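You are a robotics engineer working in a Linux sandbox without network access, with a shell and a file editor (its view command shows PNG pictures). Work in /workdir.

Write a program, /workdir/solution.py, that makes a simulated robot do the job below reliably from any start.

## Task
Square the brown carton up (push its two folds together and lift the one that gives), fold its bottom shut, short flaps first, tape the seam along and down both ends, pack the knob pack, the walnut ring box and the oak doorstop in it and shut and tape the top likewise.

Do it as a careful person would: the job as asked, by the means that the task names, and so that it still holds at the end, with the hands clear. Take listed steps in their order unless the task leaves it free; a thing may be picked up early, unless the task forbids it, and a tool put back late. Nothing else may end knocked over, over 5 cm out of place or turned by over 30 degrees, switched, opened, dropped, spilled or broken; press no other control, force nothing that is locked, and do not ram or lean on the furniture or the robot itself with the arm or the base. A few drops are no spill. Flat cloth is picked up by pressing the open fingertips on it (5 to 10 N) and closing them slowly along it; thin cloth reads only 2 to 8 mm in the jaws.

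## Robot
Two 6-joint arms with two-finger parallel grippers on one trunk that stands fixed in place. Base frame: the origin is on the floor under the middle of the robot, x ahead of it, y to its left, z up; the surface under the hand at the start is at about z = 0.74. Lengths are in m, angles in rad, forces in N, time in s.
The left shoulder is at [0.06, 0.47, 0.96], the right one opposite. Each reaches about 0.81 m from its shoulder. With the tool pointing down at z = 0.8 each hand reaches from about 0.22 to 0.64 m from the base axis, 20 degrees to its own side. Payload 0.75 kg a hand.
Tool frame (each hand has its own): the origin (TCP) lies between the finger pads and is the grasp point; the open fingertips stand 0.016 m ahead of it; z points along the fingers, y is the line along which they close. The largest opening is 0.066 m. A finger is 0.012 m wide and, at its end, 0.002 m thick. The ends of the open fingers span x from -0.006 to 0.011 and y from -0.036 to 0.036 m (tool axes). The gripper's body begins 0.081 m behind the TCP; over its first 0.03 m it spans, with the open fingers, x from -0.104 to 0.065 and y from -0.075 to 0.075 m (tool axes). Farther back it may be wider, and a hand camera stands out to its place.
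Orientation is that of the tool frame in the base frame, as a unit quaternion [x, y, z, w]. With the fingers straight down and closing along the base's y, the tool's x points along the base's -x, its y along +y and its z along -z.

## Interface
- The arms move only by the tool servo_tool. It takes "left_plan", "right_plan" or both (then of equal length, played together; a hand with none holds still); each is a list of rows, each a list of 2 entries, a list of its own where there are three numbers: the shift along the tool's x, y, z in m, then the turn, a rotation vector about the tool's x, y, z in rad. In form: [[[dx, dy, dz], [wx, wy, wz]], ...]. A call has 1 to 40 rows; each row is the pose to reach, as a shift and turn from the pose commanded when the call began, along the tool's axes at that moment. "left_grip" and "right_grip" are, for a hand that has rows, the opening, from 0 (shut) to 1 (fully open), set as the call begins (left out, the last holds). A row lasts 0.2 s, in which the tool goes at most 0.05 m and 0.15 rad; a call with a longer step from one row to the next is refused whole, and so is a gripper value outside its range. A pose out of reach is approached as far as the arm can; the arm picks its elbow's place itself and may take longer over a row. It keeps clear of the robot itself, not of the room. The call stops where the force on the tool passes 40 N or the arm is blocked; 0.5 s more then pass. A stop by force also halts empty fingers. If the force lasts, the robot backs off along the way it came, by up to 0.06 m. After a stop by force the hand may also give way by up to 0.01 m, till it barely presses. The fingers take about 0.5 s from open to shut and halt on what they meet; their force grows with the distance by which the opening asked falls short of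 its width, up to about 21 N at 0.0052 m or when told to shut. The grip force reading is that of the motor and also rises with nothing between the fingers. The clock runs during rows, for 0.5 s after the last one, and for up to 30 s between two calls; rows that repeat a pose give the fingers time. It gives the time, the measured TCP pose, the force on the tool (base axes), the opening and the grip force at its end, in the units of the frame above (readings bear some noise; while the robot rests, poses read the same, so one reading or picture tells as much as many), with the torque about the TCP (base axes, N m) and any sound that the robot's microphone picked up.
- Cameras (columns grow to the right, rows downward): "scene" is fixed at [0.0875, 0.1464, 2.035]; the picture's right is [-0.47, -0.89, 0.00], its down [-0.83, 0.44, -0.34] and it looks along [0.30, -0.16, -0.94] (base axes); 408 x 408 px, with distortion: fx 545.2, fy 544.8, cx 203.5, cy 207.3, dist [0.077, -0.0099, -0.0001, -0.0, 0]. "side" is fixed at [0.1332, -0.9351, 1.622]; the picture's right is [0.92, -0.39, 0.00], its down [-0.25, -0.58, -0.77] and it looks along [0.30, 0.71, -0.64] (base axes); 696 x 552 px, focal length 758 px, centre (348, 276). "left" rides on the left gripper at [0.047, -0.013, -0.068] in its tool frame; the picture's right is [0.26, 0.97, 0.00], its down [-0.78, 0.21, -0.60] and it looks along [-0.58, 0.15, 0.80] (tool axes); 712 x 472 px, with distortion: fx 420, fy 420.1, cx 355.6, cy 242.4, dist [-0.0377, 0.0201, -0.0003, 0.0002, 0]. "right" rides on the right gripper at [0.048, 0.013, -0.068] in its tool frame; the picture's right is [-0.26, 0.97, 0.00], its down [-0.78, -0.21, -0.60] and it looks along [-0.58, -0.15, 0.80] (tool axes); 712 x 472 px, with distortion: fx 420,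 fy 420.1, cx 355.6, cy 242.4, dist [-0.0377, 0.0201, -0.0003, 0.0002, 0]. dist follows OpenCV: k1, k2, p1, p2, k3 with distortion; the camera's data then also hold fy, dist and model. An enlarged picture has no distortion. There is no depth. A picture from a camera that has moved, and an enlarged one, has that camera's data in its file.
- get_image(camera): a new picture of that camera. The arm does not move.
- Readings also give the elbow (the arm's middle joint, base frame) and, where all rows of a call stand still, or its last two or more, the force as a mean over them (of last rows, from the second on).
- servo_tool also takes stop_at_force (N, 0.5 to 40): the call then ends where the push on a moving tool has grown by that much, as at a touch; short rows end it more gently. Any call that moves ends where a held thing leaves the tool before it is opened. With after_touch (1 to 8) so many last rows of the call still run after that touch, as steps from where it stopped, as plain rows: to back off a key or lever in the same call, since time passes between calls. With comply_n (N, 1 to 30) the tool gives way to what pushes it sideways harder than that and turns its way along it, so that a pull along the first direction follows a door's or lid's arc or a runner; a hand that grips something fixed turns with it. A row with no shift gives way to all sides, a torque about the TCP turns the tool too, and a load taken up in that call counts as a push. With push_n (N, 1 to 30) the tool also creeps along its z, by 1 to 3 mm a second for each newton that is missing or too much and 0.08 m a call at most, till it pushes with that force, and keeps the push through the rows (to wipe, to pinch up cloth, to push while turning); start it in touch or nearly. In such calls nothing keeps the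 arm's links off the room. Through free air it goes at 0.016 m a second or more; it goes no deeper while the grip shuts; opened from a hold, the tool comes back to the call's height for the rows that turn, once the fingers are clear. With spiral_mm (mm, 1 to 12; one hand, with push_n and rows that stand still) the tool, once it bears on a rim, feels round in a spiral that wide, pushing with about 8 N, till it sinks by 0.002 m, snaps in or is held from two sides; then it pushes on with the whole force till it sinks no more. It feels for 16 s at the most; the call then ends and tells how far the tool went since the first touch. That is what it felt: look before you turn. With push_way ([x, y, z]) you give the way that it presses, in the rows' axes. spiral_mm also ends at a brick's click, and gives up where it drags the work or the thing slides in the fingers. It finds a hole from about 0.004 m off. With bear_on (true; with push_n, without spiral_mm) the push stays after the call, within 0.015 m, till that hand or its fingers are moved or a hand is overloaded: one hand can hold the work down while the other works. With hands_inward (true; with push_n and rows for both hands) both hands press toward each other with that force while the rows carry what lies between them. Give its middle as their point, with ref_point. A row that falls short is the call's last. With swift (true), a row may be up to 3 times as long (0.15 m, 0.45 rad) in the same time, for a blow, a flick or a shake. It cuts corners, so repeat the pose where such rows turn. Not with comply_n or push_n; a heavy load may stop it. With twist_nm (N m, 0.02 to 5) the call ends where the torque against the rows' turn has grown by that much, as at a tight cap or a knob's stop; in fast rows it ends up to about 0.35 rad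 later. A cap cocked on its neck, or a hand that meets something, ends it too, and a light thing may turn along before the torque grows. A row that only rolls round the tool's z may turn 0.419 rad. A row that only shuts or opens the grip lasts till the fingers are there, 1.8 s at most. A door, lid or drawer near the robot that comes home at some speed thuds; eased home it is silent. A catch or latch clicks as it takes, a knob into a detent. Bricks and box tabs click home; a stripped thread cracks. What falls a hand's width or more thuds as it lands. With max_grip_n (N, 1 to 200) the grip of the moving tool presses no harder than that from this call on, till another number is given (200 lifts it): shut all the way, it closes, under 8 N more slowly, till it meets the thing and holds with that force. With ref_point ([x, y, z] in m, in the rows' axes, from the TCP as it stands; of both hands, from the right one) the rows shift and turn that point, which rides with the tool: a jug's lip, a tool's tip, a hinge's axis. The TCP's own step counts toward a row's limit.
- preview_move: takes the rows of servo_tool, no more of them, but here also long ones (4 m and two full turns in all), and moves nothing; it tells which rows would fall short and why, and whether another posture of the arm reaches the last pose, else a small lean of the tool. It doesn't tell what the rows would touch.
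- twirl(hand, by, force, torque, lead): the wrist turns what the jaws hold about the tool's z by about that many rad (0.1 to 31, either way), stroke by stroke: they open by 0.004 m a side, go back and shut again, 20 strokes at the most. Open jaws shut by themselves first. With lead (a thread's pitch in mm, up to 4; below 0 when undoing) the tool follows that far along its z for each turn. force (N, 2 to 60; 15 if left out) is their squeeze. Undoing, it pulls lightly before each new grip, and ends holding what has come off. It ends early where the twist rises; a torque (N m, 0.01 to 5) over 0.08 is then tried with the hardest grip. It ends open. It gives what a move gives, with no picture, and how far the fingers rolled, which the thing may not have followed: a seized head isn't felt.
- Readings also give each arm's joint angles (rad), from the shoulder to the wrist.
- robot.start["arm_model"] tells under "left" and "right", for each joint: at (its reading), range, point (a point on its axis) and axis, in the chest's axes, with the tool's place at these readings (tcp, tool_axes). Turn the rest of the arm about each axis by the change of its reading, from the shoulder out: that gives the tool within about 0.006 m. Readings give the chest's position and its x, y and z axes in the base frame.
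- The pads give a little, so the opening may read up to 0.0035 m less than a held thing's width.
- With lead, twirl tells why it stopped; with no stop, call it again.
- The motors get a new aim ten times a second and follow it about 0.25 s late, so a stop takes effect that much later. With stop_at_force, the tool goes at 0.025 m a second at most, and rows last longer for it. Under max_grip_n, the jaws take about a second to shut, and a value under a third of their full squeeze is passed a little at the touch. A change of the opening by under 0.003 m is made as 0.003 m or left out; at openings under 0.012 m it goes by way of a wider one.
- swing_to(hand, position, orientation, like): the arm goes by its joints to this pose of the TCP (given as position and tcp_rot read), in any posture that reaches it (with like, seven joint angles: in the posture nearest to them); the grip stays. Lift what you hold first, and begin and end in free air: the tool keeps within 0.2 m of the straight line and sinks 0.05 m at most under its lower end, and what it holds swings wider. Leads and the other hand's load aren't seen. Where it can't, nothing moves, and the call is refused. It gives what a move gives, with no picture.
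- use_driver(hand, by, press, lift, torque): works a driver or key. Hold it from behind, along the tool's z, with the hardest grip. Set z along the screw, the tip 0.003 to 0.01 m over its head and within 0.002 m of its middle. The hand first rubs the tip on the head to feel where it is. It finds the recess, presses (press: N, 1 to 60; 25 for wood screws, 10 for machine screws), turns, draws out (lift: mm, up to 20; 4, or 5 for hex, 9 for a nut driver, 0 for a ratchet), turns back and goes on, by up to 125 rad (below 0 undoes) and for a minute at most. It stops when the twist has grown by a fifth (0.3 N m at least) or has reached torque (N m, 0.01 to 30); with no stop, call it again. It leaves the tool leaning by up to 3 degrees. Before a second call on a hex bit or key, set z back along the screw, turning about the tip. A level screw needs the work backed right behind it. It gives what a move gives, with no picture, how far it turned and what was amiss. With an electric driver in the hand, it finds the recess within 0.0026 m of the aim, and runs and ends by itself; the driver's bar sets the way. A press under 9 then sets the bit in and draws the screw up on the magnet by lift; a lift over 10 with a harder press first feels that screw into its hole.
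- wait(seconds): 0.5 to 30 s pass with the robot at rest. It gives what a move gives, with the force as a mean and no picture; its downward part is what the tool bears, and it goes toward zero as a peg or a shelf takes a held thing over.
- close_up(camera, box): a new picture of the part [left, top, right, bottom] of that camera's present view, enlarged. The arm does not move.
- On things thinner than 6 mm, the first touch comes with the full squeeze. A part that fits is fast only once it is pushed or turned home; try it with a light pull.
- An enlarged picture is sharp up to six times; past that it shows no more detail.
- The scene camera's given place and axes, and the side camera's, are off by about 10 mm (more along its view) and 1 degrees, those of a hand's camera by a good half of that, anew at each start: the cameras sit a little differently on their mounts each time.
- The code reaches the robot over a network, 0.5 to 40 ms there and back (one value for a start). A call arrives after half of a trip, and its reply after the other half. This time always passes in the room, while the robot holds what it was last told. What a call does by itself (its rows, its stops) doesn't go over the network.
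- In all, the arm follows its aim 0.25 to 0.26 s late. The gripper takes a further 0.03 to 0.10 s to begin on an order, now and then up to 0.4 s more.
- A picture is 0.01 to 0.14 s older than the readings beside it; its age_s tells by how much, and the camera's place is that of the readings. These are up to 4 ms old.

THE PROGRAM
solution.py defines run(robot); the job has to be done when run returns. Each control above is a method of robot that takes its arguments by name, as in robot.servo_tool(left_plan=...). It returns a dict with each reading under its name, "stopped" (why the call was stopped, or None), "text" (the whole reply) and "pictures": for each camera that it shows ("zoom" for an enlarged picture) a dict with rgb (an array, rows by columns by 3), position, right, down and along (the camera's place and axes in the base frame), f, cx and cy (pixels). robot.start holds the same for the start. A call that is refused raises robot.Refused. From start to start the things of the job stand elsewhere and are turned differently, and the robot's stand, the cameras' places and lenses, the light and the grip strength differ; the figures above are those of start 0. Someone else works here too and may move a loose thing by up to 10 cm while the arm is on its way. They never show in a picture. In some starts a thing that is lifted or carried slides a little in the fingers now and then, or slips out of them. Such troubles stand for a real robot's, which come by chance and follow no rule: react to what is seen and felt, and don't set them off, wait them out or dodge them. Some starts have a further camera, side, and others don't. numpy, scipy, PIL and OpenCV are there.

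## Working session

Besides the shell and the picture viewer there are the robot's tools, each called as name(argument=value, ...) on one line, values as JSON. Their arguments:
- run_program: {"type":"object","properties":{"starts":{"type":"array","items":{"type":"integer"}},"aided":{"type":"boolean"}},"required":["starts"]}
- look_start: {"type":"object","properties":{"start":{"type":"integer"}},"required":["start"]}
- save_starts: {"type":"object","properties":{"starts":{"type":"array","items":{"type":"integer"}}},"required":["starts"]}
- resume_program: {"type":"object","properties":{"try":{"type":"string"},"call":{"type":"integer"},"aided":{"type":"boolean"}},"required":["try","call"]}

Start 0 reads:
time_s: 0.0
left_position: [0.3269, 0.1346, 1.0561]
left_tcp_rot: [0.003, 1.0, 0.008, -0.007]
left_wrist_force: [-0.3, 0.7, -0.3]
left_torque: [0.04, 0.02, 0.0]
left_grip_width: 0.066
left_grasp_force: 0.1
left_joint angles: [0.897, 0.255, 0.0, 1.246, 0.002, 1.662, 0.894]
left_elbow: [0.143, 0.3659, 1.235]
right_position: [0.3639, -0.2048, 0.9814]
right_tcp_rot: [-0.001, 1.0, -0.008, -0.008]
right_wrist_force: [-0.2, -0.1, -0.4]
right_torque: [0.03, -0.01, -0.02]
right_grip_width: 0.066
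right_grasp_force: 0.0
right_joint angles: [0.717, 0.187, 0.0, 1.593, 0.0, 1.384, 0.716]
right_elbow: [0.1459, -0.3949, 1.244]
chest position: [0.0001, -0.0, 0.9599]
chest axes: [[1.0, -0.0004, 0.0], [0.0004, 1.0, 0.0], [0.0, 0.0, 1.0]]
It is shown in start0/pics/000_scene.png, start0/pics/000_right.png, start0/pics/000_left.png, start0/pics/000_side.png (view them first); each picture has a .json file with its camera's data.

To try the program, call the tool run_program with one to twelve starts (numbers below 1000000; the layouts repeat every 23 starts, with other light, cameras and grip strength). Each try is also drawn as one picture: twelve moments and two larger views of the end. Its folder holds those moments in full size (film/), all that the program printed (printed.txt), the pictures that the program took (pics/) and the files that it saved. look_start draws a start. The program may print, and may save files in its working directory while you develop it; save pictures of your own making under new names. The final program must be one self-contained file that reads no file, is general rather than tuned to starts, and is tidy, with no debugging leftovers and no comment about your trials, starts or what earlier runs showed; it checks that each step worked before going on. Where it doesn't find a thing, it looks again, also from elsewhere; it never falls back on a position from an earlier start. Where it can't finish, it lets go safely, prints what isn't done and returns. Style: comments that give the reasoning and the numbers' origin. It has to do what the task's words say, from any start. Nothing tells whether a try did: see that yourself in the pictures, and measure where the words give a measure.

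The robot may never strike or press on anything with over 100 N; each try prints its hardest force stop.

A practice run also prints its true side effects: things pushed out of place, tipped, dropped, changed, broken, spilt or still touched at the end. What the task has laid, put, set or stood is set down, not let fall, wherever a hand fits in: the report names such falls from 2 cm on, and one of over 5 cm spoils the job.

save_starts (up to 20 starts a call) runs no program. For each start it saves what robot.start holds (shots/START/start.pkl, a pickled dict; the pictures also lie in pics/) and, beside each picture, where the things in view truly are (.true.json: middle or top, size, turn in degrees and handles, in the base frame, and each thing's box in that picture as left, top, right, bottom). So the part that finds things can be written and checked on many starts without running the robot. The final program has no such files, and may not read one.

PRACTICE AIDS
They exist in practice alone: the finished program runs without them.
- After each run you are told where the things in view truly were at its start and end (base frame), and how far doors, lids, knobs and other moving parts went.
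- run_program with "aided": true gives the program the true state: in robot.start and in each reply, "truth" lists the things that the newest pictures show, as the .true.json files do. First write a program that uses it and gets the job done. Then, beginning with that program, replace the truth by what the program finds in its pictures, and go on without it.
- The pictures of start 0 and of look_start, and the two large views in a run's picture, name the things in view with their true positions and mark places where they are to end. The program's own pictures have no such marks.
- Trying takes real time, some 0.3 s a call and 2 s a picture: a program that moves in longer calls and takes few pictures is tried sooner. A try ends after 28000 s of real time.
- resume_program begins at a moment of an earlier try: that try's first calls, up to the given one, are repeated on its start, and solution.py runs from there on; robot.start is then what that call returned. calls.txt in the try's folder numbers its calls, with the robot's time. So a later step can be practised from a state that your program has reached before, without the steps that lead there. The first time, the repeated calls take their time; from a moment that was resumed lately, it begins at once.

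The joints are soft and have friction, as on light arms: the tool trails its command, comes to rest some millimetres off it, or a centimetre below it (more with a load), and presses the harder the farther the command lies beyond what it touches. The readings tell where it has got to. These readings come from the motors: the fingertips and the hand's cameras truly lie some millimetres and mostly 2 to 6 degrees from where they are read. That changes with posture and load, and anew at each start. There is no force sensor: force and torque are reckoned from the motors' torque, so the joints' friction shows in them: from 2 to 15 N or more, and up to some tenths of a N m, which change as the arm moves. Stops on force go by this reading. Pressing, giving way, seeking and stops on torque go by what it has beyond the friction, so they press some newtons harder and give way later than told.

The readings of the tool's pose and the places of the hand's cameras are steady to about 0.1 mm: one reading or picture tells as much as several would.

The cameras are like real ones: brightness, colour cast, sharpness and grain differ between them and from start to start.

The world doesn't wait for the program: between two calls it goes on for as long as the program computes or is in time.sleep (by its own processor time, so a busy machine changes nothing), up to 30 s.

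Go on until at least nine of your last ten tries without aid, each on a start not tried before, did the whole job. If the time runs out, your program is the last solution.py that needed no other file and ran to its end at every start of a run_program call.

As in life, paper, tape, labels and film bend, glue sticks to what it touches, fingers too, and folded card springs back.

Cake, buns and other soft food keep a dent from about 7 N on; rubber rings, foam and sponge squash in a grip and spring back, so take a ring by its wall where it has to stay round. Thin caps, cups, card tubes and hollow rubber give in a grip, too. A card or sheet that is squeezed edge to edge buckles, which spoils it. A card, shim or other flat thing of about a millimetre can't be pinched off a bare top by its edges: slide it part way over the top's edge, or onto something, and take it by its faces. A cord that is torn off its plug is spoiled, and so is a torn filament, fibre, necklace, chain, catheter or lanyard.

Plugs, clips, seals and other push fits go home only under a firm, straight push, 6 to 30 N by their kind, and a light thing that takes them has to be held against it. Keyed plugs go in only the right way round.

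```bash
cd /workdir; ls -laR . | head -50; for f in start0/pics/*.json; do echo $f; cat $f; echo; done; nproc; free -g; python3 --version
```

```text
.:
total 16
drwxr-xr-x  4 agent agent 4096 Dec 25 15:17 .
drwxr-xr-x 22 root  root  4096 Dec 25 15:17 ..
drwxr-xr-x  2 agent agent 4096 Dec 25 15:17 pics
drwxr-xr-x  3 agent agent 4096 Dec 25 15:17 start0

./pics:
total 8
drwxr-xr-x 2 agent agent 4096 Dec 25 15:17 .
drwxr-xr-x 4 agent agent 4096 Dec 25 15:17 ..

./start0:
total 12
drwxr-xr-x 3 agent agent 4096 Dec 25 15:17 .
drwxr-xr-x 4 agent agent 4096 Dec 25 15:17 ..
drwxr-xr-x 2 agent agent 4096 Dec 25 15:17 pics

./start0/pics:
total 1744
drwxr-xr-x 2 agent agent   4096 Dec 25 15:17 .
drwxr-xr-x 3 agent agent   4096 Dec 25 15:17 ..
-rw-r--r-- 1 agent agent    277 Jan  1  1970 000_left.json
-rw-r--r-- 1 agent agent 420249 Jan  1  1970 000_left.png
-rw-r--r-- 1 agent agent    279 Jan  1  1970 000_right.json
-rw-r--r-- 1 agent agent 399018 Jan  1  1970 000_right.png
-rw-r--r-- 1 agent agent    272 Jan  1  1970 000_scene.json
-rw-r--r-- 1 agent agent 261532 Jan  1  1970 000_scene.png
-rw-r--r-- 1 agent agent    196 Jan  1  1970 000_side.json
-rw-r--r-- 1 agent agent 674003 Jan  1  1970 000_side.png
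start0/pics/000_left.json
{"position": [0.2806, 0.1221, 1.1248], "right": [-0.2526, 0.9674, 0.0191], "down": [0.7849, 0.1934, 0.5886], "along": [0.5658, 0.1637, -0.8081], "f": 420.0, "cx": 355.6, "cy": 242.4, "fy": 420.1, "dist": [-0.0377, 0.0201, -0.0003, 0.0002, 0], "model": "radial", "age_s": 0.023}
start0/pics/000_right.json
{"position": [0.3165, -0.1911, 1.0501], "right": [0.253, 0.9673, -0.0177], "down": [0.7853, -0.1946, 0.5877], "along": [0.5651, -0.1627, -0.8089], "f": 420.0, "cx": 355.6, "cy": 242.4, "fy": 420.1, "dist": [-0.0377, 0.0201, -0.0003, 0.0002, 0], "model": "radial", "age_s": 0.016}
start0/pics/000_scene.json
{"position": [0.0875, 0.1464, 2.035], "right": [-0.465, -0.8853, 0.0], "down": [-0.8331, 0.4376, -0.3384], "along": [0.2996, -0.1574, -0.941], "f": 545.2, "cx": 203.5, "cy": 207.3, "fy": 544.8, "dist": [0.077, -0.0099, -0.0001, -0.0, 0], "model": "radial", "age_s": 0.075}
start0/pics/000_side.json
{"position": [0.1332, -0.9351, 1.622], "right": [0.9204, -0.3911, 0.0], "down": [-0.2486, -0.585, -0.772], "along": [0.3019, 0.7105, -0.6356], "f": 758.3, "cx": 348.0, "cy": 276.0, "age_s": 0.074}
2
               total        used        free      shared  buff/cache   available
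Mem:               3           0           3           0           0           3
Swap:              0           0           0
Python 3.13.15
```

View /workdir/start0/pics/000_scene.png

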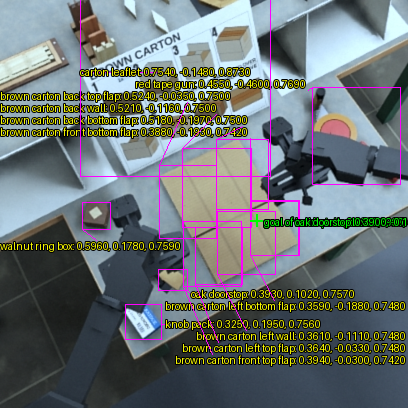

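View /workdir/start0/pics/000_side.png

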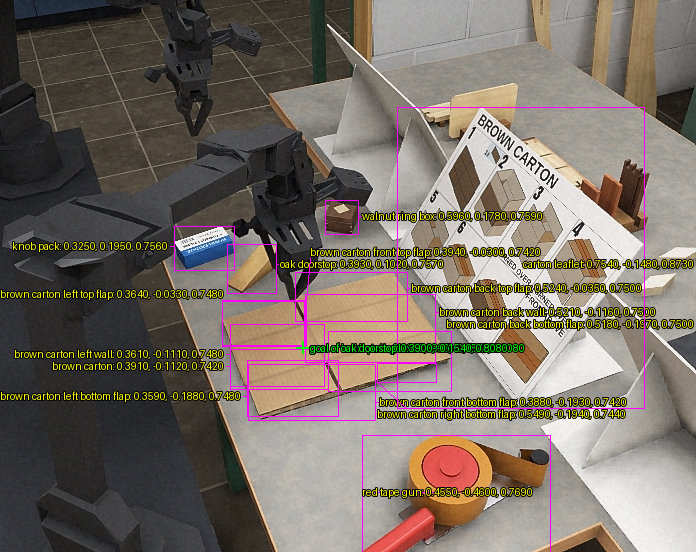

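View /workdir/start0/pics/000_left.png

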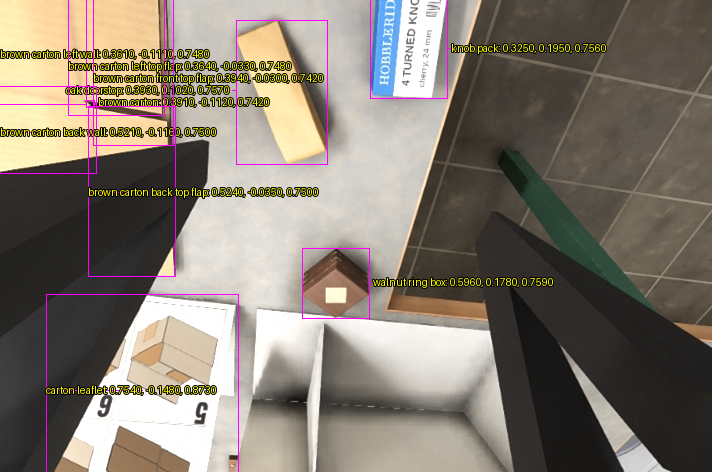

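View /workdir/start0/pics/000_right.png

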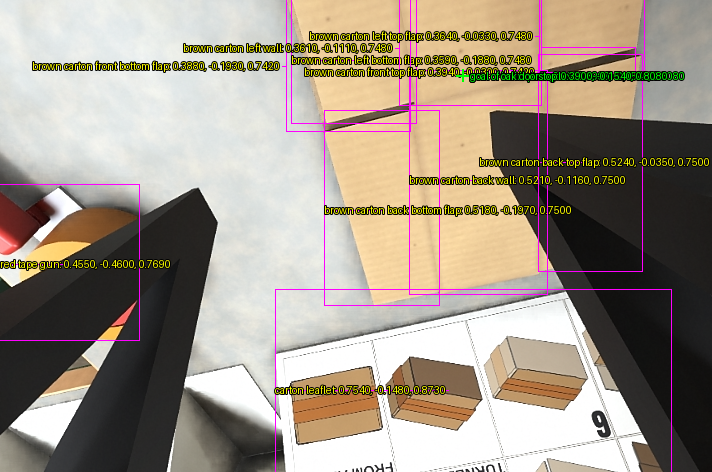

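save_starts(starts=[0,1,2,3,4,5,6,7,8,9,10,11,12,13,14,15,16,17,18,19])

```text
shots/0: start.pkl, pics/000_scene.true.json, pics/000_right.true.json, pics/000_left.true.json, pics/000_side.true.json
shots/1: start.pkl, pics/000_scene.true.json, pics/000_right.true.json, pics/000_left.true.json, pics/000_side.true.json
shots/2: start.pkl, pics/000_scene.true.json, pics/000_right.true.json, pics/000_left.true.json, pics/000_side.true.json
shots/3: start.pkl, pics/000_scene.true.json, pics/000_right.true.json, pics/000_left.true.json, pics/000_side.true.json
shots/4: start.pkl, pics/000_scene.true.json, pics/000_right.true.json, pics/000_left.true.json, pics/000_side.true.json
shots/5: start.pkl, pics/000_scene.true.json, pics/000_right.true.json, pics/000_left.true.json, pics/000_side.true.json
shots/6: start.pkl, pics/000_scene.true.json, pics/000_right.true.json, pics/000_left.true.json, pics/000_side.true.json
shots/7: start.pkl, pics/000_scene.true.json, pics/000_right.true.json, pics/000_left.true.json, pics/000_side.true.json
shots/8: start.pkl, pics/000_scene.true.json, pics/000_right.true.json, pics/000_left.true.json, pics/000_side.true.json
shots/9: start.pkl, pics/000_scene.true.json, pics/000_right.true.json, pics/000_left.true.json, pics/000_side.true.json
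shots/10: start.pkl, pics/000_scene.true.json, pics/000_right.true.json, pics/000_left.true.json, pics/000_side.true.json
shots/11: start.pkl, pics/000_scene.true.json, pics/000_right.true.json, pics/000_left.true.json, pics/000_side.true.json
shots/12: start.pkl, pics/000_scene.true.json, pics/000_right.true.json, pics/000_left.true.json, pics/000_side.true.json
shots/13: start.pkl, pics/000_scene.true.json, pics/000_right.true.json, pics/000_left.true.json, pics/000_side.true.json
shots/14: start.pkl, pics/000_scene.true.json, pics/000_right.true.json, pics/000_left.true.json, pics/000_side.true.json
shots/15: start.pkl, pics/000_scene.true.json, pics/000_right.true.json, pics/000_left.true.json, pics/000_side.true.json
shots/16: start.pkl, pics/000_scene.true.json, pics/000_right.true.json, pics/000_left.true.json, pics/000_side.true.json
shots/17: start.pkl, pics/000_scene.true.json, pics/000_right.true.json, pics/000_left.true.json, pics/000_side.true.json
shots/18: start.pkl, pics/000_scene.true.json, pics/000_right.true.json, pics/000_left.true.json, pics/000_side.true.json
shots/19: start.pkl, pics/000_scene.true.json, pics/000_right.true.json, pics/000_left.true.json, pics/000_side.true.json
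```

save_starts(starts=[20,21,22])

```text
shots/20: start.pkl, pics/000_scene.true.json, pics/000_right.true.json, pics/000_left.true.json, pics/000_side.true.json
shots/21: start.pkl, pics/000_scene.true.json, pics/000_right.true.json, pics/000_left.true.json, pics/000_side.true.json
shots/22: start.pkl, pics/000_scene.true.json, pics/000_right.true.json, pics/000_left.true.json, pics/000_side.true.json
```

```bash
cd /workdir; ls shots/0 shots/0/pics; python3 -c "
import pickle,json
d=pickle.load(open('shots/0/start.pkl','rb'))
for k,v in d.items():
    if k=='pictures':
        for c,p in v.items(): print(c,{a:(b.shape if a=='rgb' else b) for a,b in p.items()})
    elif k=='text': print('TEXT',len(v))
    else: print(k,v)
"; python3 -c "
import json
for t in json.load(open('/workdir/shots/0/pics/000_side.true.json')): print(t)"; pip list 2>/dev/null
```

```text
shots/0:
pics
start.pkl

shots/0/pics:
000_left.json
000_left.png
000_left.true.json
000_right.json
000_right.png
000_right.true.json
000_scene.json
000_scene.png
000_scene.true.json
000_side.json
000_side.png
000_side.true.json
stopped None
TEXT 728
time_s 0.0
left_position [0.3269, 0.1346, 1.0561]
left_tcp_rot [0.003, 1.0, 0.008, -0.007]
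left_wrist_force [-0.3, 0.7, -0.3]
left_torque [0.04, 0.02, 0.0]
left_grip_width 0.066
left_grasp_force 0.1
left_joint angles [0.897, 0.255, 0.0, 1.246, 0.002, 1.662, 0.894]
left_elbow [0.143, 0.3659, 1.235]
right_position [0.3639, -0.2048, 0.9814]
right_tcp_rot [-0.001, 1.0, -0.008, -0.008]
right_wrist_force [-0.2, -0.1, -0.4]
right_torque [0.03, -0.01, -0.02]
right_grip_width 0.066
right_grasp_force 0.0
right_joint angles [0.717, 0.187, 0.0, 1.593, 0.0, 1.384, 0.716]
right_elbow [0.1459, -0.3949, 1.244]
chest position [0.0001, -0.0, 0.9599]
chest axes [[1.0, -0.0004, 0.0], [0.0004, 1.0, 0.0], [0.0, 0.0, 1.0]]
scene {'position': array([0.0875, 0.1464, 2.035 ]), 'right': array([-0.465 , -0.8853,  0.    ]), 'down': array([-0.8331,  0.4376, -0.3384]), 'along': array([ 0.2996, -0.1574, -0.941 ]), 'f': 545.2, 'cx': 203.5, 'cy': 207.3, 'fy': 544.8, 'dist': array([ 0.077 , -0.0099, -0.0001, -0.    ,  0.    ]), 'model': 'radial', 'age_s': 0.075, 'rgb': (408, 408, 3)}
right {'position': array([ 0.3165, -0.1911,  1.0501]), 'right': array([ 0.253 ,  0.9673, -0.0177]), 'down': array([ 0.7853, -0.1946,  0.5877]), 'along': array([ 0.5651, -0.1627, -0.8089]), 'f': 420.0, 'cx': 355.6, 'cy': 242.4, 'fy': 420.1, 'dist': array([-0.0377,  0.0201, -0.0003,  0.0002,  0.    ]), 'model': 'radial', 'age_s': 0.016, 'rgb': (472, 712, 3)}
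left {'position': array([0.2806, 0.1221, 1.1248]), 'right': array([-0.2526,  0.9674,  0.0191]), 'down': array([0.7849, 0.1934, 0.5886]), 'along': array([ 0.5658,  0.1637, -0.8081]), 'f': 420.0, 'cx': 355.6, 'cy': 242.4, 'fy': 420.1, 'dist': array([-0.0377,  0.0201, -0.0003,  0.0002,  0.    ]), 'model': 'radial', 'age_s': 0.023, 'rgb': (472, 712, 3)}
side {'position': array([ 0.1332, -0.9351,  1.622 ]), 'right': array([ 0.9204, -0.3911,  0.    ]), 'down': array([-0.2486, -0.585 , -0.772 ]), 'along': array([ 0.3019,  0.7105, -0.6356]), 'f': 758.3, 'cx': 348.0, 'cy': 276.0, 'age_s': 0.074, 'rgb': (552, 696, 3)}
arm_model {'left': {'at': [0.89762, 0.25517, 0.0, 1.24686, 0.00262, 1.66103, 0.89291], 'range': [[-3.05433, 3.05433], [-1.81514, 1.22173], [0.0, 0.0], [0.03491, 3.10669], [-3.05433, 3.05433], [-1.8326, 2.19911], [-3.05433, 3.05433]], 'point': [[0.06, 0.47, -0.048], [0.06, 0.47, 0.0], [0.06, 0.47, 0.0], [0.1431, 0.3658, 0.2753], [0.2675, 0.2098, 0.289], [0.3297, 0.1318, 0.2959], [0.3281, 0.1333, 0.1912]], 'axis': [[0.0, 0.0, -1.0], [0.7819, 0.6234, 0.0], [0.0, 0.0, 0.0], [0.7819, 0.6234, 0.0], [-0.622, 0.78, -0.0688], [0.782, 0.6233, -0.0026], [0.0153, -0.0151, 0.9998]], 'slides': [False, False, False, False, False, False, False], 'tcp': [0.3267, 0.1348, 0.0962], 'tool_axes': [[-0.9999, 0.0041, 0.0146], [0.0043, 0.9999, 0.015], [-0.0145, 0.0151, -0.9998]]}, 'right': {'at': [0.71803, 0.18762, 0.0, 1.59279, -0.0007, 1.38352, 0.71524], 'range': [[-3.05433, 3.05433], [-1.81514, 1.22173], [0.0, 0.0], [0.03491, 3.10669], [-3.05433, 3.05433], [-1.8326, 2.19911], [-3.05433, 3.05433]], 'point': [[0.06, -0.47, -0.0481], [0.06, -0.47, 0.0], [0.06, -0.47, 0.0], [0.1462, -0.3947, 0.2836], [0.2935, -0.266, 0.242], [0.3672, -0.2017, 0.2212], [0.3655, -0.2032, 0.1165]], 'axis': [[0.0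, 0.0, 1.0], [-0.6579, 0.7531, 0.0], [0.0, 0.0, 0.0], [-0.6579, 0.7531, 0.0], [0.7366, 0.6435, -0.208], [-0.658, 0.753, -0.0006], [-0.0164, -0.0152, -0.9998]], 'slides': [False, False, False, False, False, False, False], 'tcp': [0.364, -0.2047, 0.0215], 'tool_axes': [[-0.9999, -0.002, 0.0157], [-0.0022, 0.9999, -0.0151], [-0.0156, -0.0152, -0.9998]]}}
time_s
things
```

```bash
cd /workdir; python3 -c "
import json
d=json.load(open('/workdir/shots/0/pics/000_side.true.json'))
print(d.keys())
for t in d['things']: print(t)"; pip list 2>/dev/null; python3 -c "
import cv2, numpy, scipy, PIL; print(cv2.__version__, numpy.__version__, scipy.__version__, PIL.__version__)"; which gcc g++ cc
```

```text
dict_keys(['time_s', 'things'])
{'name': 'brown carton', 'centre': [0.391, -0.112, 0.742], 'size': [0.19, 0.096, 0.004], 'yaw': -2.0, 'tilt': 0, 'foot_top_z': [0.74, 0.743], 'box': [230, 349, 328, 389]}
{'name': 'knob pack', 'centre': [0.325, 0.195, 0.756], 'size': [0.095, 0.05, 0.032], 'yaw': -173.0, 'tilt': 0, 'foot_top_z': [0.74, 0.772], 'box': [174, 226, 234, 270]}
{'name': 'brown carton inside', 'top': [0.39, -0.154, 0.808], 'size': [0.178, 0.118], 'yaw': -2.0}
{'name': 'walnut ring box', 'centre': [0.596, 0.178, 0.759], 'size': [0.054, 0.054, 0.038], 'yaw': -127.0, 'tilt': 0, 'foot_top_z': [0.74, 0.778], 'box': [325, 200, 358, 234]}
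{'name': 'oak doorstop', 'centre': [0.393, 0.102, 0.757], 'size': [0.11, 0.038, 0.034], 'yaw': 30.0, 'tilt': 0, 'foot_top_z': [0.74, 0.774], 'box': [227, 244, 276, 293]}
{'name': 'brown carton left bottom flap', 'centre': [0.359, -0.188, 0.748], 'handles': [[0.378, -0.213, 0.749]], 'moves': 'turns', 'axis': [1.0, -0.03, 0.03], 'pivot': [0.36, -0.155, 0.748], 'now': 0.0, 'shut_open': [90.0, 0.0], 'box': [247, 360, 338, 416]}
{'name': 'brown carton front bottom flap', 'centre': [0.388, -0.193, 0.742], 'handles': [[0.357, -0.217, 0.742]], 'moves': 'turns', 'axis': [-1.0, 0.03, 0.0], 'pivot': [0.39, -0.16, 0.742], 'now': 0.0, 'shut_open': [90.0, 0.0], 'box': [248, 364, 375, 420]}
{'name': 'brown carton left wall', 'centre': [0.361, -0.111, 0.748], 'moves': 'turns', 'axis': [-0.03, -1.0, 0.0], 'pivot': [0.426, -0.113, 0.748], 'now': 2.0, 'shut_open': [90.0, 0.0], 'box': [230, 324, 324, 386]}
{'name': 'brown carton back bottom flap', 'centre': [0.518, -0.197, 0.75], 'handles': [[0.548, -0.223, 0.75]], 'moves': 'turns', 'axis': [1.0, -0.03, 0.0], 'pivot': [0.519, -0.164, 0.75], 'now': 0.0, 'shut_open': [90.0, 0.0], 'box': [328, 331, 451, 391]}
{'name': 'brown carton left top flap', 'centre': [0.364, -0.033, 0.748], 'handles': [[0.364, -0.009, 0.748]], 'moves': 'turns', 'axis': [-1.0, 0.03, -0.03], 'pivot': [0.363, -0.066, 0.748], 'now': 0.0, 'shut_open': [90.0, 0.0], 'box': [222, 300, 304, 346]}
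{'name': 'brown carton back wall', 'centre': [0.521, -0.116, 0.75], 'moves': 'turns', 'axis': [-0.03, -1.0, 0.0], 'pivot': [0.616, -0.119, 0.748], 'now': 178.0, 'shut_open': [90.0, 0.0], 'box': [305, 294, 435, 362]}
{'name': 'brown carton front top flap', 'centre': [0.394, -0.03, 0.742], 'handles': [[0.395, -0.006, 0.742]], 'moves': 'turns', 'axis': [1.0, -0.03, 0.0], 'pivot': [0.393, -0.064, 0.742], 'now': 0.0, 'shut_open': [90.0, 0.0], 'box': [222, 301, 306, 345]}
{'name': 'brown carton right bottom flap', 'centre': [0.549, -0.194, 0.744], 'handles': [[0.527, -0.218, 0.743]], 'moves': 'turns', 'axis': [-1.0, 0.03, -0.03], 'pivot': [0.55, -0.161, 0.744], 'now': -0.0, 'shut_open': [90.0, 0.0], 'box': [377, 363, 436, 382]}
{'name': 'brown carton back top flap', 'centre': [0.524, -0.035, 0.75], 'handles': [[0.525, -0.01, 0.75]], 'moves': 'turns', 'axis': [-1.0, 0.03, 0.0], 'pivot': [0.523, -0.068, 0.75], 'now': 0.0, 'shut_open': [90.0, 0.0], 'box': [295, 272, 407, 321]}
{'name': 'red tape gun', 'centre': [0.455, -0.46, 0.769], 'size': [0.307, 0.125, 0.058], 'yaw': 14.0, 'tilt': 0, 'foot_top_z': [0.74, 0.798], 'handles': [[0.368, -0.5, 0.769]], 'box': [362, 435, 550, 552]}
{'name': 'carton leaflet', 'centre': [0.754, -0.148, 0.873], 'size': [0.42, 0.193, 0.265], 'yaw': -90.0, 'tilt': 0, 'foot_top_z': [0.74, 1.005], 'box': [397, 107, 644, 408]}
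4.12.0 2.3.5 1.16.1 12.3.0which: no gcc in (/usr/local/sbin:/usr/local/bin:/usr/sbin:/usr/bin:/sbin:/bin)
which: no g++ in (/usr/local/sbin:/usr/local/bin:/usr/sbin:/usr/bin:/sbin:/bin)
which: no cc in (/usr/local/sbin:/usr/local/bin:/usr/sbin:/usr/bin:/sbin:/bin)
```

View /workdir/shots/0/pics/000_side.png

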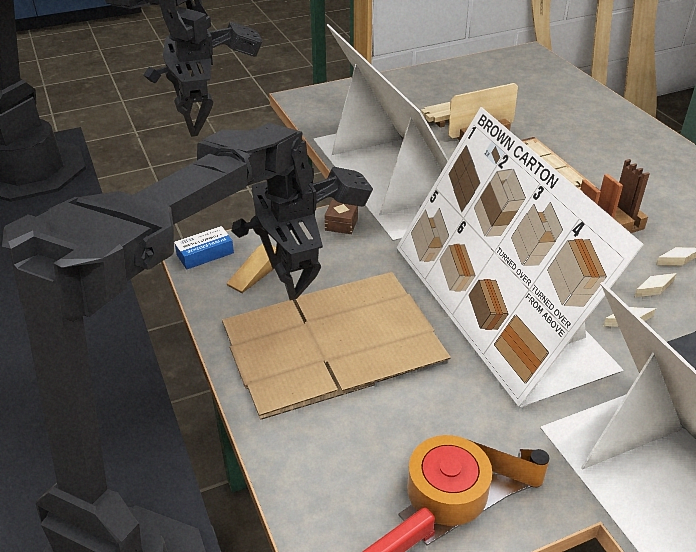

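```bash
cd /workdir; mkdir -p dev; cat > dev/tru.py <<'E'
import json,glob,pickle
def things(s):
    T={}
    for f in glob.glob(f'/workdir/shots/{s}/pics/*.true.json'):
        for t in json.load(open(f))['things']: T[t['name']]=t
    return T
if __name__=='__main__':
    for s in range(23):
        T=things(s)
        d=pickle.load(open(f'/workdir/shots/{s}/start.pkl','rb'))
        print(s,list(d['pictures']), d['chest position'], d['arm_model']['left']['point'][1], d['pictures']['scene']['position'], d['pictures']['scene']['rgb'].shape)
        for n,t in T.items():
            if 'flap' in n or 'wall' in n: continue
            print('    ',n,t.get('centre',t.get('top')),t.get('size'),t.get('yaw'),t.get('handles',''))
E
python3 dev/tru.py | head -70
```

```text
0 ['scene', 'right', 'left', 'side'] [0.0001, -0.0, 0.9599] [0.06, 0.47, 0.0] [0.0875 0.1464 2.035 ] (408, 408, 3)
     brown carton [0.391, -0.112, 0.742] [0.19, 0.096, 0.004] -2.0 
     knob pack [0.325, 0.195, 0.756] [0.095, 0.05, 0.032] -173.0 
     brown carton inside [0.39, -0.154, 0.808] [0.178, 0.118] -2.0 
     walnut ring box [0.596, 0.178, 0.759] [0.054, 0.054, 0.038] -127.0 
     oak doorstop [0.393, 0.102, 0.757] [0.11, 0.038, 0.034] 30.0 
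     red tape gun [0.455, -0.46, 0.769] [0.307, 0.125, 0.058] 14.0 [[0.368, -0.5, 0.769]]
     carton leaflet [0.754, -0.148, 0.873] [0.42, 0.193, 0.265] -90.0 
1 ['scene', 'right', 'left', 'side'] [0.0001, 0.0001, 0.9599] [0.06, 0.47, 0.0] [ 0.1783 -0.0614  1.7106] (408, 408, 3)
     brown carton [0.457, -0.094, 0.742] [0.19, 0.096, 0.004] -110.0 
     knob pack [0.571, 0.137, 0.756] [0.095, 0.05, 0.032] 24.0 
     brown carton inside [0.417, -0.079, 0.808] [0.178, 0.118] -110.0 
     walnut ring box [0.362, 0.078, 0.759] [0.054, 0.054, 0.038] 71.0 
     oak doorstop [0.395, 0.205, 0.757] [0.11, 0.038, 0.034] -154.0 
2 ['scene', 'right', 'left', 'side'] [-0.0001, 0.0002, 0.9599] [0.06, 0.47, 0.0] [-0.1037  0.0999  2.0248] (408, 408, 3)
     brown carton [0.352, -0.09, 0.742] [0.19, 0.096, 0.004] -94.0 
     knob pack [0.533, 0.064, 0.756] [0.095, 0.05, 0.032] 8.0 
     brown carton inside [0.31, -0.087, 0.808] [0.178, 0.118] -94.0 
     walnut ring box [0.395, 0.084, 0.759] [0.054, 0.054, 0.038] -30.0 
     oak doorstop [0.358, 0.196, 0.757] [0.11, 0.038, 0.034] 122.0 
3 ['scene', 'right', 'left', 'side'] [-0.0001, 0.0001, 0.9599] [0.06, 0.47, 0.0] [0.1648 0.0566 1.6389] (408, 408, 3)
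     brown carton [0.499, -0.115, 0.742] [0.19, 0.096, 0.004] -101.0 
     knob pack [0.5, 0.044, 0.756] [0.095, 0.05, 0.032] -12.0 
     brown carton inside [0.458, -0.107, 0.808] [0.178, 0.118] -101.0 
     walnut ring box [0.314, 0.145, 0.759] [0.054, 0.054, 0.038] -36.0 
     oak doorstop [0.473, 0.191, 0.757] [0.11, 0.038, 0.034] 162.0 
     red tape gun [0.467, -0.42, 0.769] [0.307, 0.125, 0.058] 6.0 [[0.376, -0.447, 0.769]]
4 ['scene', 'right', 'left', 'side'] [0.0, -0.0, 0.96] [0.06, 0.47, 0.0] [ 0.2694 -0.0068  1.6866] (408, 408, 3)
     brown carton [0.466, -0.102, 0.742] [0.19, 0.096, 0.004] -105.0 
     knob pack [0.434, 0.086, 0.756] [0.095, 0.05, 0.032] 160.0 
     brown carton inside [0.426, -0.091, 0.808] [0.178, 0.118] -105.0 
     walnut ring box [0.313, -0.013, 0.759] [0.054, 0.054, 0.038] -89.0 
     oak doorstop [0.51, 0.171, 0.757] [0.11, 0.038, 0.034] 7.0 
     red tape gun [0.458, -0.458, 0.769] [0.307, 0.125, 0.058] 14.0 [[0.371, -0.497, 0.769]]
     carton leaflet [0.751, -0.161, 0.873] [0.42, 0.193, 0.265] -92.0 
5 ['scene', 'right', 'left', 'side'] [0.0, -0.0001, 0.9602] [0.06, 0.47, 0.0] [ 0.1294 -0.0522  1.7002] (408, 408, 3)
     brown carton [0.408, -0.118, 0.742] [0.19, 0.096, 0.004] -118.0 
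     knob pack [0.563, 0.187, 0.756] [0.095, 0.05, 0.032] -176.0 
     brown carton inside [0.371, -0.098, 0.808] [0.178, 0.118] -118.0 
     walnut ring box [0.391, 0.209, 0.759] [0.054, 0.054, 0.038] -65.0 
     oak doorstop [0.446, 0.09, 0.757] [0.11, 0.038, 0.034] 39.0 
     red tape gun [0.424, -0.414, 0.769] [0.307, 0.125, 0.058] 10.0 [[0.335, -0.447, 0.769]]
     carton leaflet [0.735, -0.159, 0.873] [0.42, 0.193, 0.265] -93.0 
6 ['scene', 'right', 'left', 'side'] [-0.0001, 0.0, 0.96] [0.06, 0.47, 0.0] [ 0.2069 -0.1656  1.7592] (408, 408, 3)
     brown carton [0.321, -0.143, 0.742] [0.19, 0.096, 0.004] -101.0 
     knob pack [0.517, -0.065, 0.756] [0.095, 0.05, 0.032] -52.0 
     brown carton inside [0.28, -0.135, 0.808] [0.178, 0.118] -101.0 
     walnut ring box [0.358, 0.026, 0.759] [0.054, 0.054, 0.038] 142.0 
     oak doorstop [0.488, 0.101, 0.757] [0.11, 0.038, 0.034] -169.0 
     red tape gun [0.415, -0.544, 0.769] [0.307, 0.125, 0.058] 15.0 [[0.33, -0.585, 0.769]]
     carton leaflet [0.706, -0.254, 0.873] [0.42, 0.193, 0.265] -90.0 
7 ['scene', 'right', 'left', 'side'] [0.0, -0.0, 0.9601] [0.06, 0.47, 0.0] [0.1941 0.1115 1.7012] (408, 408, 3)
     brown carton [0.39, -0.14, 0.742] [0.19, 0.096, 0.004] -90.0 
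     knob pack [0.458, 0.028, 0.756] [0.095, 0.05, 0.032] 169.0 
     brown carton inside [0.348, -0.14, 0.808] [0.178, 0.118] -90.0 
     walnut ring box [0.327, 0.149, 0.759] [0.054, 0.054, 0.038] -8.0 
     oak doorstop [0.481, 0.117, 0.757] [0.11, 0.038, 0.034] -165.0 
8 ['scene', 'right', 'left', 'side'] [0.0001, 0.0001, 0.96] [0.06, 0.47, 0.0] [ 0.0703 -0.2171  1.7231] (408, 408, 3)
     brown carton [0.353, -0.218, 0.742] [0.19, 0.096, 0.004] -78.0 
     knob pack [0.548, -0.03, 0.756] [0.095, 0.05, 0.032] -77.0 
     brown carton inside [0.312, -0.227, 0.808] [0.178, 0.118] -78.0 
     walnut ring box [0.552, 0.093, 0.759] [0.054, 0.054, 0.038] -135.0 
     oak doorstop [0.367, 0.046, 0.757] [0.11, 0.038, 0.034] 115.0 
     red tape gun [0.426, -0.504, 0.769] [0.307, 0.125, 0.058] 10.0 [[0.337, -0.538, 0.769]]
     carton leaflet [0.704, -0.263, 0.873] [0.42, 0.193, 0.265] -89.0 
     drawer leaflet [0.711, 0.2, 0.873] [0.42, 0.193, 0.265] 90.0 
9 ['scene', 'right', 'left', 'side'] [0.0001, -0.0001, 0.9602] [0.06, 0.47, 0.0] [ 0.2311 -0.0122  1.6811] (408, 408, 3)
     knob pack [0.423, -0.036, 0.756] [0.095, 0.05, 0.032] 14.0 
     brown carton inside [0.44, -0.207, 0.808] [0.178, 0.118] -128.0 
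     walnut ring box [0.398, 0.048, 0.759] [0.054, 0.054, 0.038] -91.0 
```

```bash
cd /workdir; python3 -c "
from PIL import Image
ims=[Image.open(f'shots/{s}/pics/000_scene.png').convert('RGB') for s in range(23)]
print([i.size for i in ims])
W=Image.new('RGB',(400*4,400*3))
for k,i in enumerate(ims[:12]):
    i=i.copy(); i.thumbnail((400,400)); W.paste(i,(400*(k%4),400*(k//4)))
W.save('dev/m1.png')
"
```

```text
[(408, 408), (408, 408), (408, 408), (408, 408), (408, 408), (408, 408), (408, 408), (408, 408), (408, 408), (408, 408), (408, 408), (408, 408), (408, 408), (408, 408), (408, 408), (408, 408), (408, 408), (408, 408), (408, 408), (408, 408), (408, 408), (408, 408), (408, 408)]
```

View /workdir/dev/m1.png

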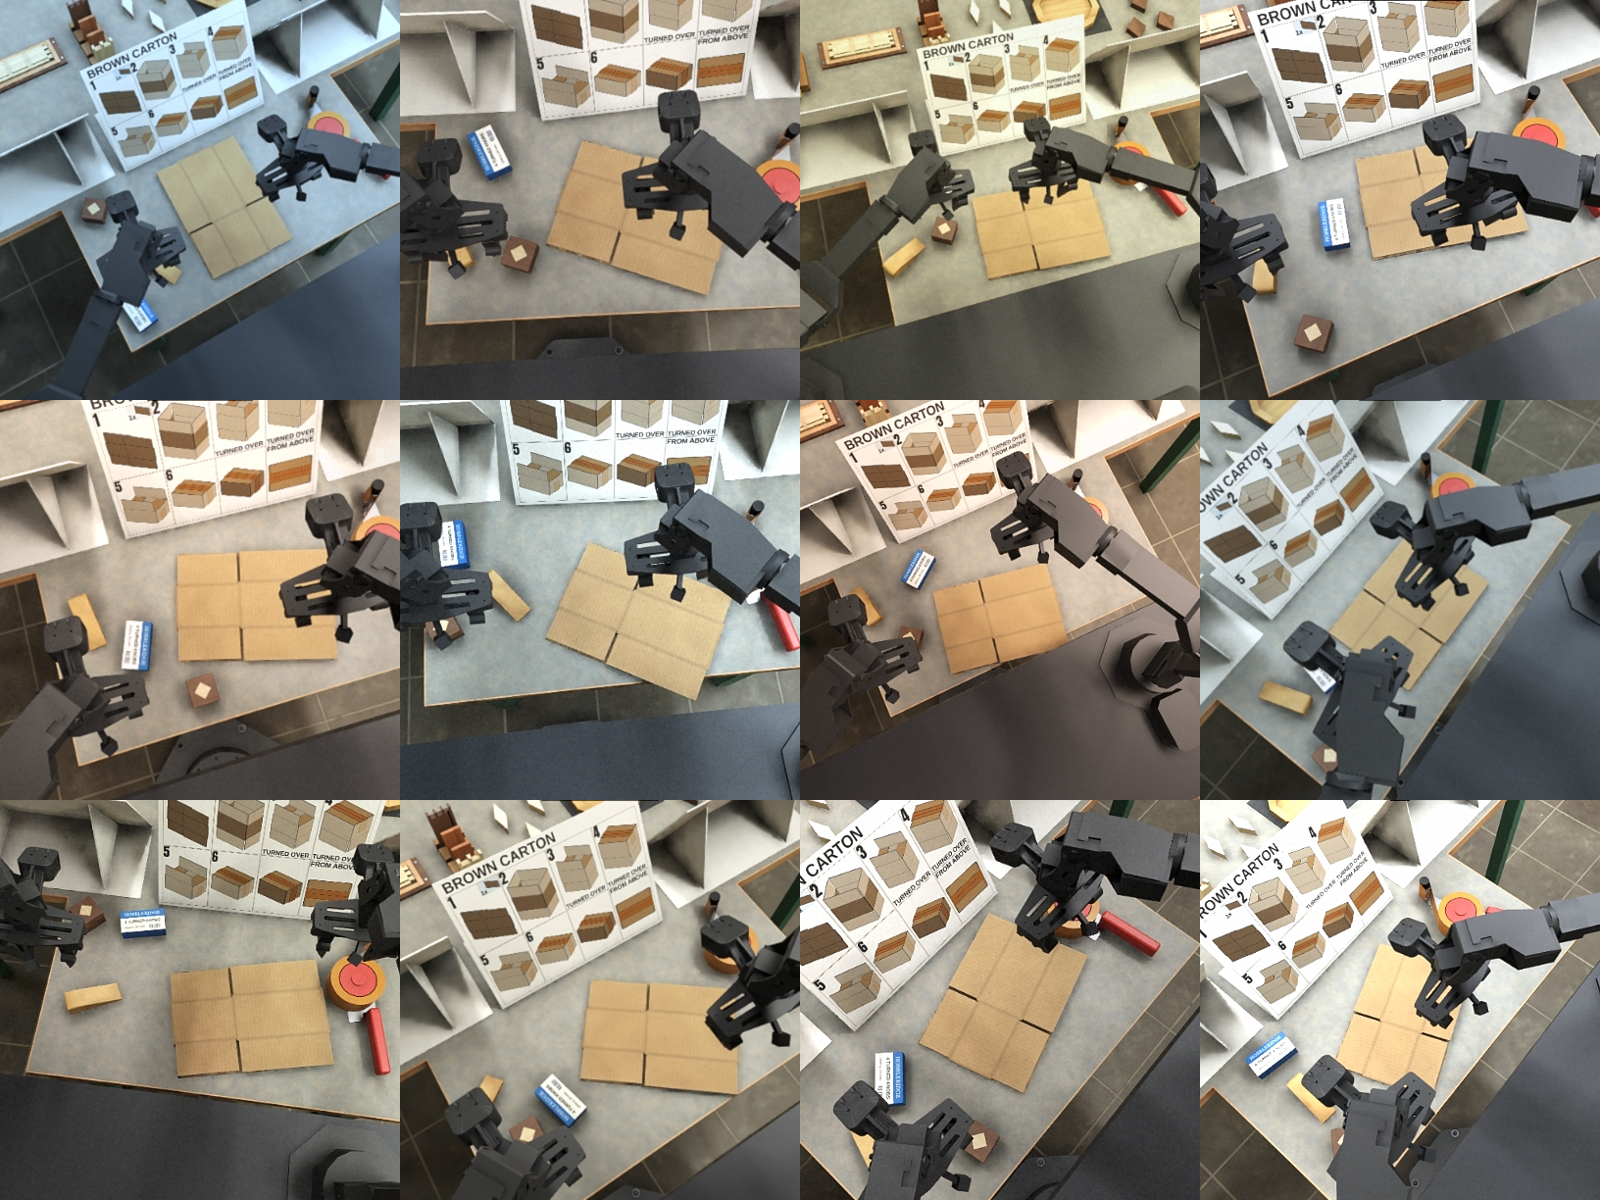

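```bash
cd /workdir; cat > dev/tab.py <<'E'
import sys; sys.path.insert(0,'/workdir/dev')
from tru import *
import numpy as np
for s in range(23):
    T=things(s)
    d=pickle.load(open(f'/workdir/shots/{s}/start.pkl','rb'))
    def f(n):
        t=T.get(n)
        if not t: return '-'.ljust(19)
        c=t.get('centre',t.get('top'))
        return f"{c[0]:.2f},{c[1]:+.2f},{t['yaw']:+4.0f}".ljust(19)
    print(f'{s:2d}','S' if 'side' in d['pictures'] else ' ',f('brown carton'),f('red tape gun'),f('knob pack'),f('walnut ring box'),f('oak doorstop'),f('carton leaflet'))
E
python3 dev/tab.py
cat > solution.py <<'E'
import numpy as np
from PIL import Image
def run(robot):
    r=robot.servo_tool(right_plan=[[[0.02*i,-0.0*i,-0.02*i],[0,0,0]] for i in range(1,6)])
    print(r['text']); print(r.keys(), r['pictures'].keys())
    r=robot.close_up(camera='side',box=[390,100,650,410]); print(r['text'])
    r=robot.close_up(camera='side',box=[350,410,560,552])
    r=robot.close_up(camera='side',box=[210,260,460,430])
    r=robot.close_up(camera='scene',box=[100,40,290,180])
    r=robot.close_up(camera='scene',box=[290,80,400,200])
    print({k:v for k,v in r['pictures']['zoom'].items() if k!='rgb'})
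    print([a for a in dir(robot) if not a.startswith('_')])
E
```

```text
 0 S 0.39,-0.11,  -2     0.46,-0.46, +14     0.33,+0.20,-173     0.60,+0.18,-127     0.39,+0.10, +30     0.75,-0.15, -90    
 1 S 0.46,-0.09,-110     -                   0.57,+0.14, +24     0.36,+0.08, +71     0.40,+0.20,-154     -                  
 2 S 0.35,-0.09, -94     -                   0.53,+0.06,  +8     0.40,+0.08, -30     0.36,+0.20,+122     -                  
 3 S 0.50,-0.12,-101     0.47,-0.42,  +6     0.50,+0.04, -12     0.31,+0.14, -36     0.47,+0.19,+162     -                  
 4 S 0.47,-0.10,-105     0.46,-0.46, +14     0.43,+0.09,+160     0.31,-0.01, -89     0.51,+0.17,  +7     0.75,-0.16, -92    
 5 S 0.41,-0.12,-118     0.42,-0.41, +10     0.56,+0.19,-176     0.39,+0.21, -65     0.45,+0.09, +39     0.73,-0.16, -93    
 6 S 0.32,-0.14,-101     0.41,-0.54, +15     0.52,-0.07, -52     0.36,+0.03,+142     0.49,+0.10,-169     0.71,-0.25, -90    
 7 S 0.39,-0.14, -90     -                   0.46,+0.03,+169     0.33,+0.15,  -8     0.48,+0.12,-165     -                  
 8 S 0.35,-0.22, -78     0.43,-0.50, +10     0.55,-0.03, -77     0.55,+0.09,-135     0.37,+0.05,+115     0.70,-0.26, -89    
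 9 S -                   0.47,-0.54, +11     0.42,-0.04, +14     0.40,+0.05, -91     0.50,+0.09,+129     -                  
10 S 0.46,-0.19, -74     0.46,-0.49,  +5     0.52,+0.02,+136     0.33,-0.01,  +9     0.46,+0.12,+167     0.74,-0.21, -90    
11 S 0.41,-0.07, -68     -                   0.60,+0.12, -99     0.35,+0.15,+140     0.47,+0.14,  -4     -                  
12 S 0.41,-0.15, -78     -                   0.49,+0.05,+176     0.55,+0.13, -49     0.34,+0.13,+179     -                  
13 S 0.39,-0.09, -90     0.43,-0.46, +10     0.55,+0.01, +97     0.39,+0.18, +20     0.47,+0.12, +88     0.72,-0.15, -90    
14 S 0.42,-0.13, -81     0.50,-0.44, +15     0.61,+0.05, -90     0.37,+0.04, -61     0.47,+0.19,+178     0.82,-0.15, -90    
15 S 0.47,-0.12,-103     0.47,-0.44, +18     0.57,+0.12, +60     0.32,+0.05,  +0     0.48,+0.12, -94     -                  
16 S 0.39,-0.19, -90     -                   0.43,-0.01, -11     0.33,-0.05, +31     0.31,+0.07, +31     -                  
17 S 0.41,-0.17, -92     0.47,-0.48,  +1     0.59,-0.14,+108     0.31,+0.08,+121     0.50,+0.01,-101     0.75,-0.25, -89    
18 S 0.34,-0.10, -21     0.42,-0.37,  +3     0.43,+0.05,+142     0.32,+0.13, +68     0.47,+0.22, -31     0.71,-0.09, -87    
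19 S 0.47,-0.13,-105     -                   0.50,+0.05,-122     0.59,+0.17,+112     0.45,+0.17,  -4     -                  
20 S 0.44,-0.14, -90     -                   0.61,-0.05,+121     0.32,+0.12, +63     0.55,+0.15,+141     -                  
21 S 0.36,-0.20,-110     -                   0.38,-0.03, +15     0.32,+0.09, -55     0.51,+0.03,-110     -                  
22 S 0.39,-0.12, -98     -                   0.55,+0.02,  +0     0.58,+0.19,-159     0.37,+0.10, -85     -                  
```

run_program(starts=[0], aided=true)

```text
start 0: the program ran to its end; ended at 2 s after 6 calls; force stops 0; side effects: none; picture: runs/003_start0/film.png
truly, at the start (base frame, m): brown carton middle [0.391, -0.112, 0.742], turned -2.0 degrees; knob pack middle [0.325, 0.195, 0.756], turned -173.0 degrees; brown carton inside top [0.39, -0.154, 0.808], turned -2.0 degrees; walnut ring box middle [0.596, 0.178, 0.759], turned -127.0 degrees; oak doorstop middle [0.393, 0.102, 0.757], turned 30.0 degrees; brown carton left bottom flap middle [0.359, -0.188, 0.748], turned to 0.0 degrees (shut 90.0, open 0.0); brown carton front bottom flap middle [0.388, -0.193, 0.742], turned to 0.0 degrees (shut 90.0, open 0.0); brown carton left wall middle [0.361, -0.111, 0.748], turned to 2.0 degrees (shut 90.0, open 0.0); brown carton back bottom flap middle [0.518, -0.197, 0.75], turned to 0.0 degrees (shut 90.0, open 0.0); brown carton left top flap middle [0.364, -0.033, 0.748], turned to 0.0 degrees (shut 90.0, open 0.0); brown carton back wall middle [0.521, -0.116, 0.75], turned to 178.0 degrees (shut 90.0, open 0.0); brown carton front top flap middle [0.394, -0.03, 0.742], turned to 0.0 degrees (shut 90.0, open 0.0); brown carton right bottom flap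 middle [0.549, -0.194, 0.744], turned to -0.0 degrees (shut 90.0, open 0.0); brown carton back top flap middle [0.524, -0.035, 0.75], turned to 0.0 degrees (shut 90.0, open 0.0); red tape gun middle [0.455, -0.46, 0.769], turned 14.0 degrees; carton leaflet middle [0.754, -0.148, 0.873], turned -90.0 degrees
truly, at the end (base frame, m): brown carton middle [0.391, -0.112, 0.742], turned -2.0 degrees; knob pack middle [0.325, 0.195, 0.756], turned -173.0 degrees; brown carton inside top [0.39, -0.154, 0.808], turned -2.0 degrees; walnut ring box middle [0.596, 0.178, 0.759], turned -127.0 degrees; oak doorstop middle [0.393, 0.102, 0.757], turned 30.0 degrees; brown carton left bottom flap middle [0.359, -0.188, 0.748], turned to 0.0 degrees (shut 90.0, open 0.0); brown carton left top flap middle [0.364, -0.033, 0.748], turned to 0.0 degrees (shut 90.0, open 0.0); brown carton left wall middle [0.361, -0.111, 0.748], turned to 2.0 degrees (shut 90.0, open 0.0); brown carton front bottom flap middle [0.388, -0.193, 0.742], turned to 0.0 degrees (shut 90.0, open 0.0); brown carton front top flap middle [0.394, -0.03, 0.742], turned to 0.0 degrees (shut 90.0, open 0.0); brown carton back top flap middle [0.524, -0.035, 0.75], turned to 0.0 degrees (shut 90.0, open 0.0); brown carton back bottom flap middle [0.518, -0.197, 0.75], turned to 0.0 degrees (shut 90.0, open 0.0); brown carton back wall middle [0.521, -0.116, 0.75], turned to 178.0 degrees (shut 90.0, open 0.0); brown carton right bottom flap middle [0.549, -0.194, 0.744], turned to -0.0 degrees (shut 90.0, open 0.0)
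truly, parts that move: brown carton left bottom flap turns from 90 (shut) to 0 (open) degrees: 0 at the start, 0 to 0 on the way, 0 at the end; brown carton front bottom flap turns from 90 (shut) to 0 (open) degrees: 0 at the start, 0 to 0 on the way, 0 at the end; brown carton left wall turns from 90 (shut) to 0 (open) degrees: 2 at the start, 2 to 2 on the way, 2 at the end; brown carton back bottom flap turns from 90 (shut) to 0 (open) degrees: 0 at the start, 0 to 0 on the way, 0 at the end; brown carton left top flap turns from 90 (shut) to 0 (open) degrees: 0 at the start, 0 to 0 on the way, 0 at the end; brown carton back wall turns from 90 (shut) to 0 (open) degrees: 178 at the start, 178 to 178 on the way, 178 at the end; brown carton front top flap turns from 90 (shut) to 0 (open) degrees: 0 at the start, 0 to 0 on the way, 0 at the end; brown carton right bottom flap turns from 90 (shut) to 0 (open) degrees: -0 at the start, -0 to -0 on the way, -0 at the end
time_s: 1.6
left_position: [0.3264, 0.1353, 1.0564]
left_tcp_rot: [0.002, 1.0, 0.009, -0.008]
left_wrist_force: [-1.0, 1.8, -1.1]
left_torque: [-0.05, -0.08, -0.01]
left_grip_width: 0.066
left_grasp_force: 0.1
left_joint angles: [0.897, 0.255, 0.0, 1.246, 0.003, 1.663, 0.894]
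left_elbow: [0.143, 0.3659, 1.235]
right_position: [0.2667, -0.2057, 1.0767]
right_tcp_rot: [-0.001, 1.0, -0.016, -0.01]
right_wrist_force: [-0.1, -0.4, -2.9]
right_torque: [0.01, -0.05, 0.05]
right_grip_width: 0.066
right_grasp_force: 0.0
right_joint angles: [0.909, -0.052, 0.0, 1.58, -0.002, 1.655, 0.906]
right_elbow: [0.087, -0.436, 1.2629]
right joints allow a turn about the tool's z of: [2.094, -3.84]
chest position: [0.0001, -0.0, 0.9599]
chest axes: [[1.0, 0.0, 0.0], [0.0, 1.0, 0.0], [0.0, 0.0, 1.0]]
dict_keys(['stopped', 'text', 'time_s', 'left_position', 'left_tcp_rot', 'left_wrist_force', 'left_torque', 'left_grip_width', 'left_grasp_force', 'left_joint angles', 'left_elbow', 'right_position', 'right_tcp_rot', 'right_wrist_force', 'right_torque', 'right_grip_width', 'right_grasp_force', 'right_joint angles', 'right_elbow', "right joints allow a turn about the tool's z of", 'chest position', 'chest axes', 'truth', 'pictures']) dict_keys([])
1.78 times; it has an f, cx and cy of its own
{'position': array([0.0875, 0.1464, 2.035 ]), 'right': array([-0.465 , -0.8853,  0.    ]), 'down': array([-0.8331,  0.4376, -0.3384]), 'along': array([ 0.2996, -0.1574, -0.941 ]), 'f': 1863.2, 'cx': -275.6, 'cy': 432.7, 'age_s': 0.107}
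['Refused', 'start']
```

```bash
cd /workdir; ls -R runs/003_start0; cat runs/003_start0/calls.txt; python3 -c "
from PIL import Image
import glob
for f in sorted(glob.glob('runs/003_start0/pics/*.png')): print(f,Image.open(f).size)"
```

```text
runs/003_start0:
calls.txt
film
film.png
pics
printed.txt
solution.py

runs/003_start0/film:
00_0s.png
01_0s.png
02_0s.png
03_0s.png
04_0s.png
05_0s.png
06_2s.png
07_2s.png
08_2s.png
09_2s.png
10_2s.png
11_2s.png

runs/003_start0/pics:
000_left.json
000_left.png
000_right.json
000_right.png
000_scene.json
000_scene.png
000_side.json
000_side.png
002_zoom.json
002_zoom.png
003_zoom.json
003_zoom.png
004_zoom.json
004_zoom.png
005_zoom.json
005_zoom.png
006_zoom.json
006_zoom.png
1 1.6 s servo_tool
2 1.6 s close_up
3 1.6 s close_up
4 1.6 s close_up
5 1.6 s close_up
6 1.6 s close_up
runs/003_start0/pics/000_left.png (712, 472)
runs/003_start0/pics/000_right.png (712, 472)
runs/003_start0/pics/000_scene.png (408, 408)
runs/003_start0/pics/000_side.png (696, 552)
runs/003_start0/pics/002_zoom.png (696, 552)
runs/003_start0/pics/003_zoom.png (696, 552)
runs/003_start0/pics/004_zoom.png (696, 552)
runs/003_start0/pics/005_zoom.png (408, 408)
runs/003_start0/pics/006_zoom.png (408, 408)
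```

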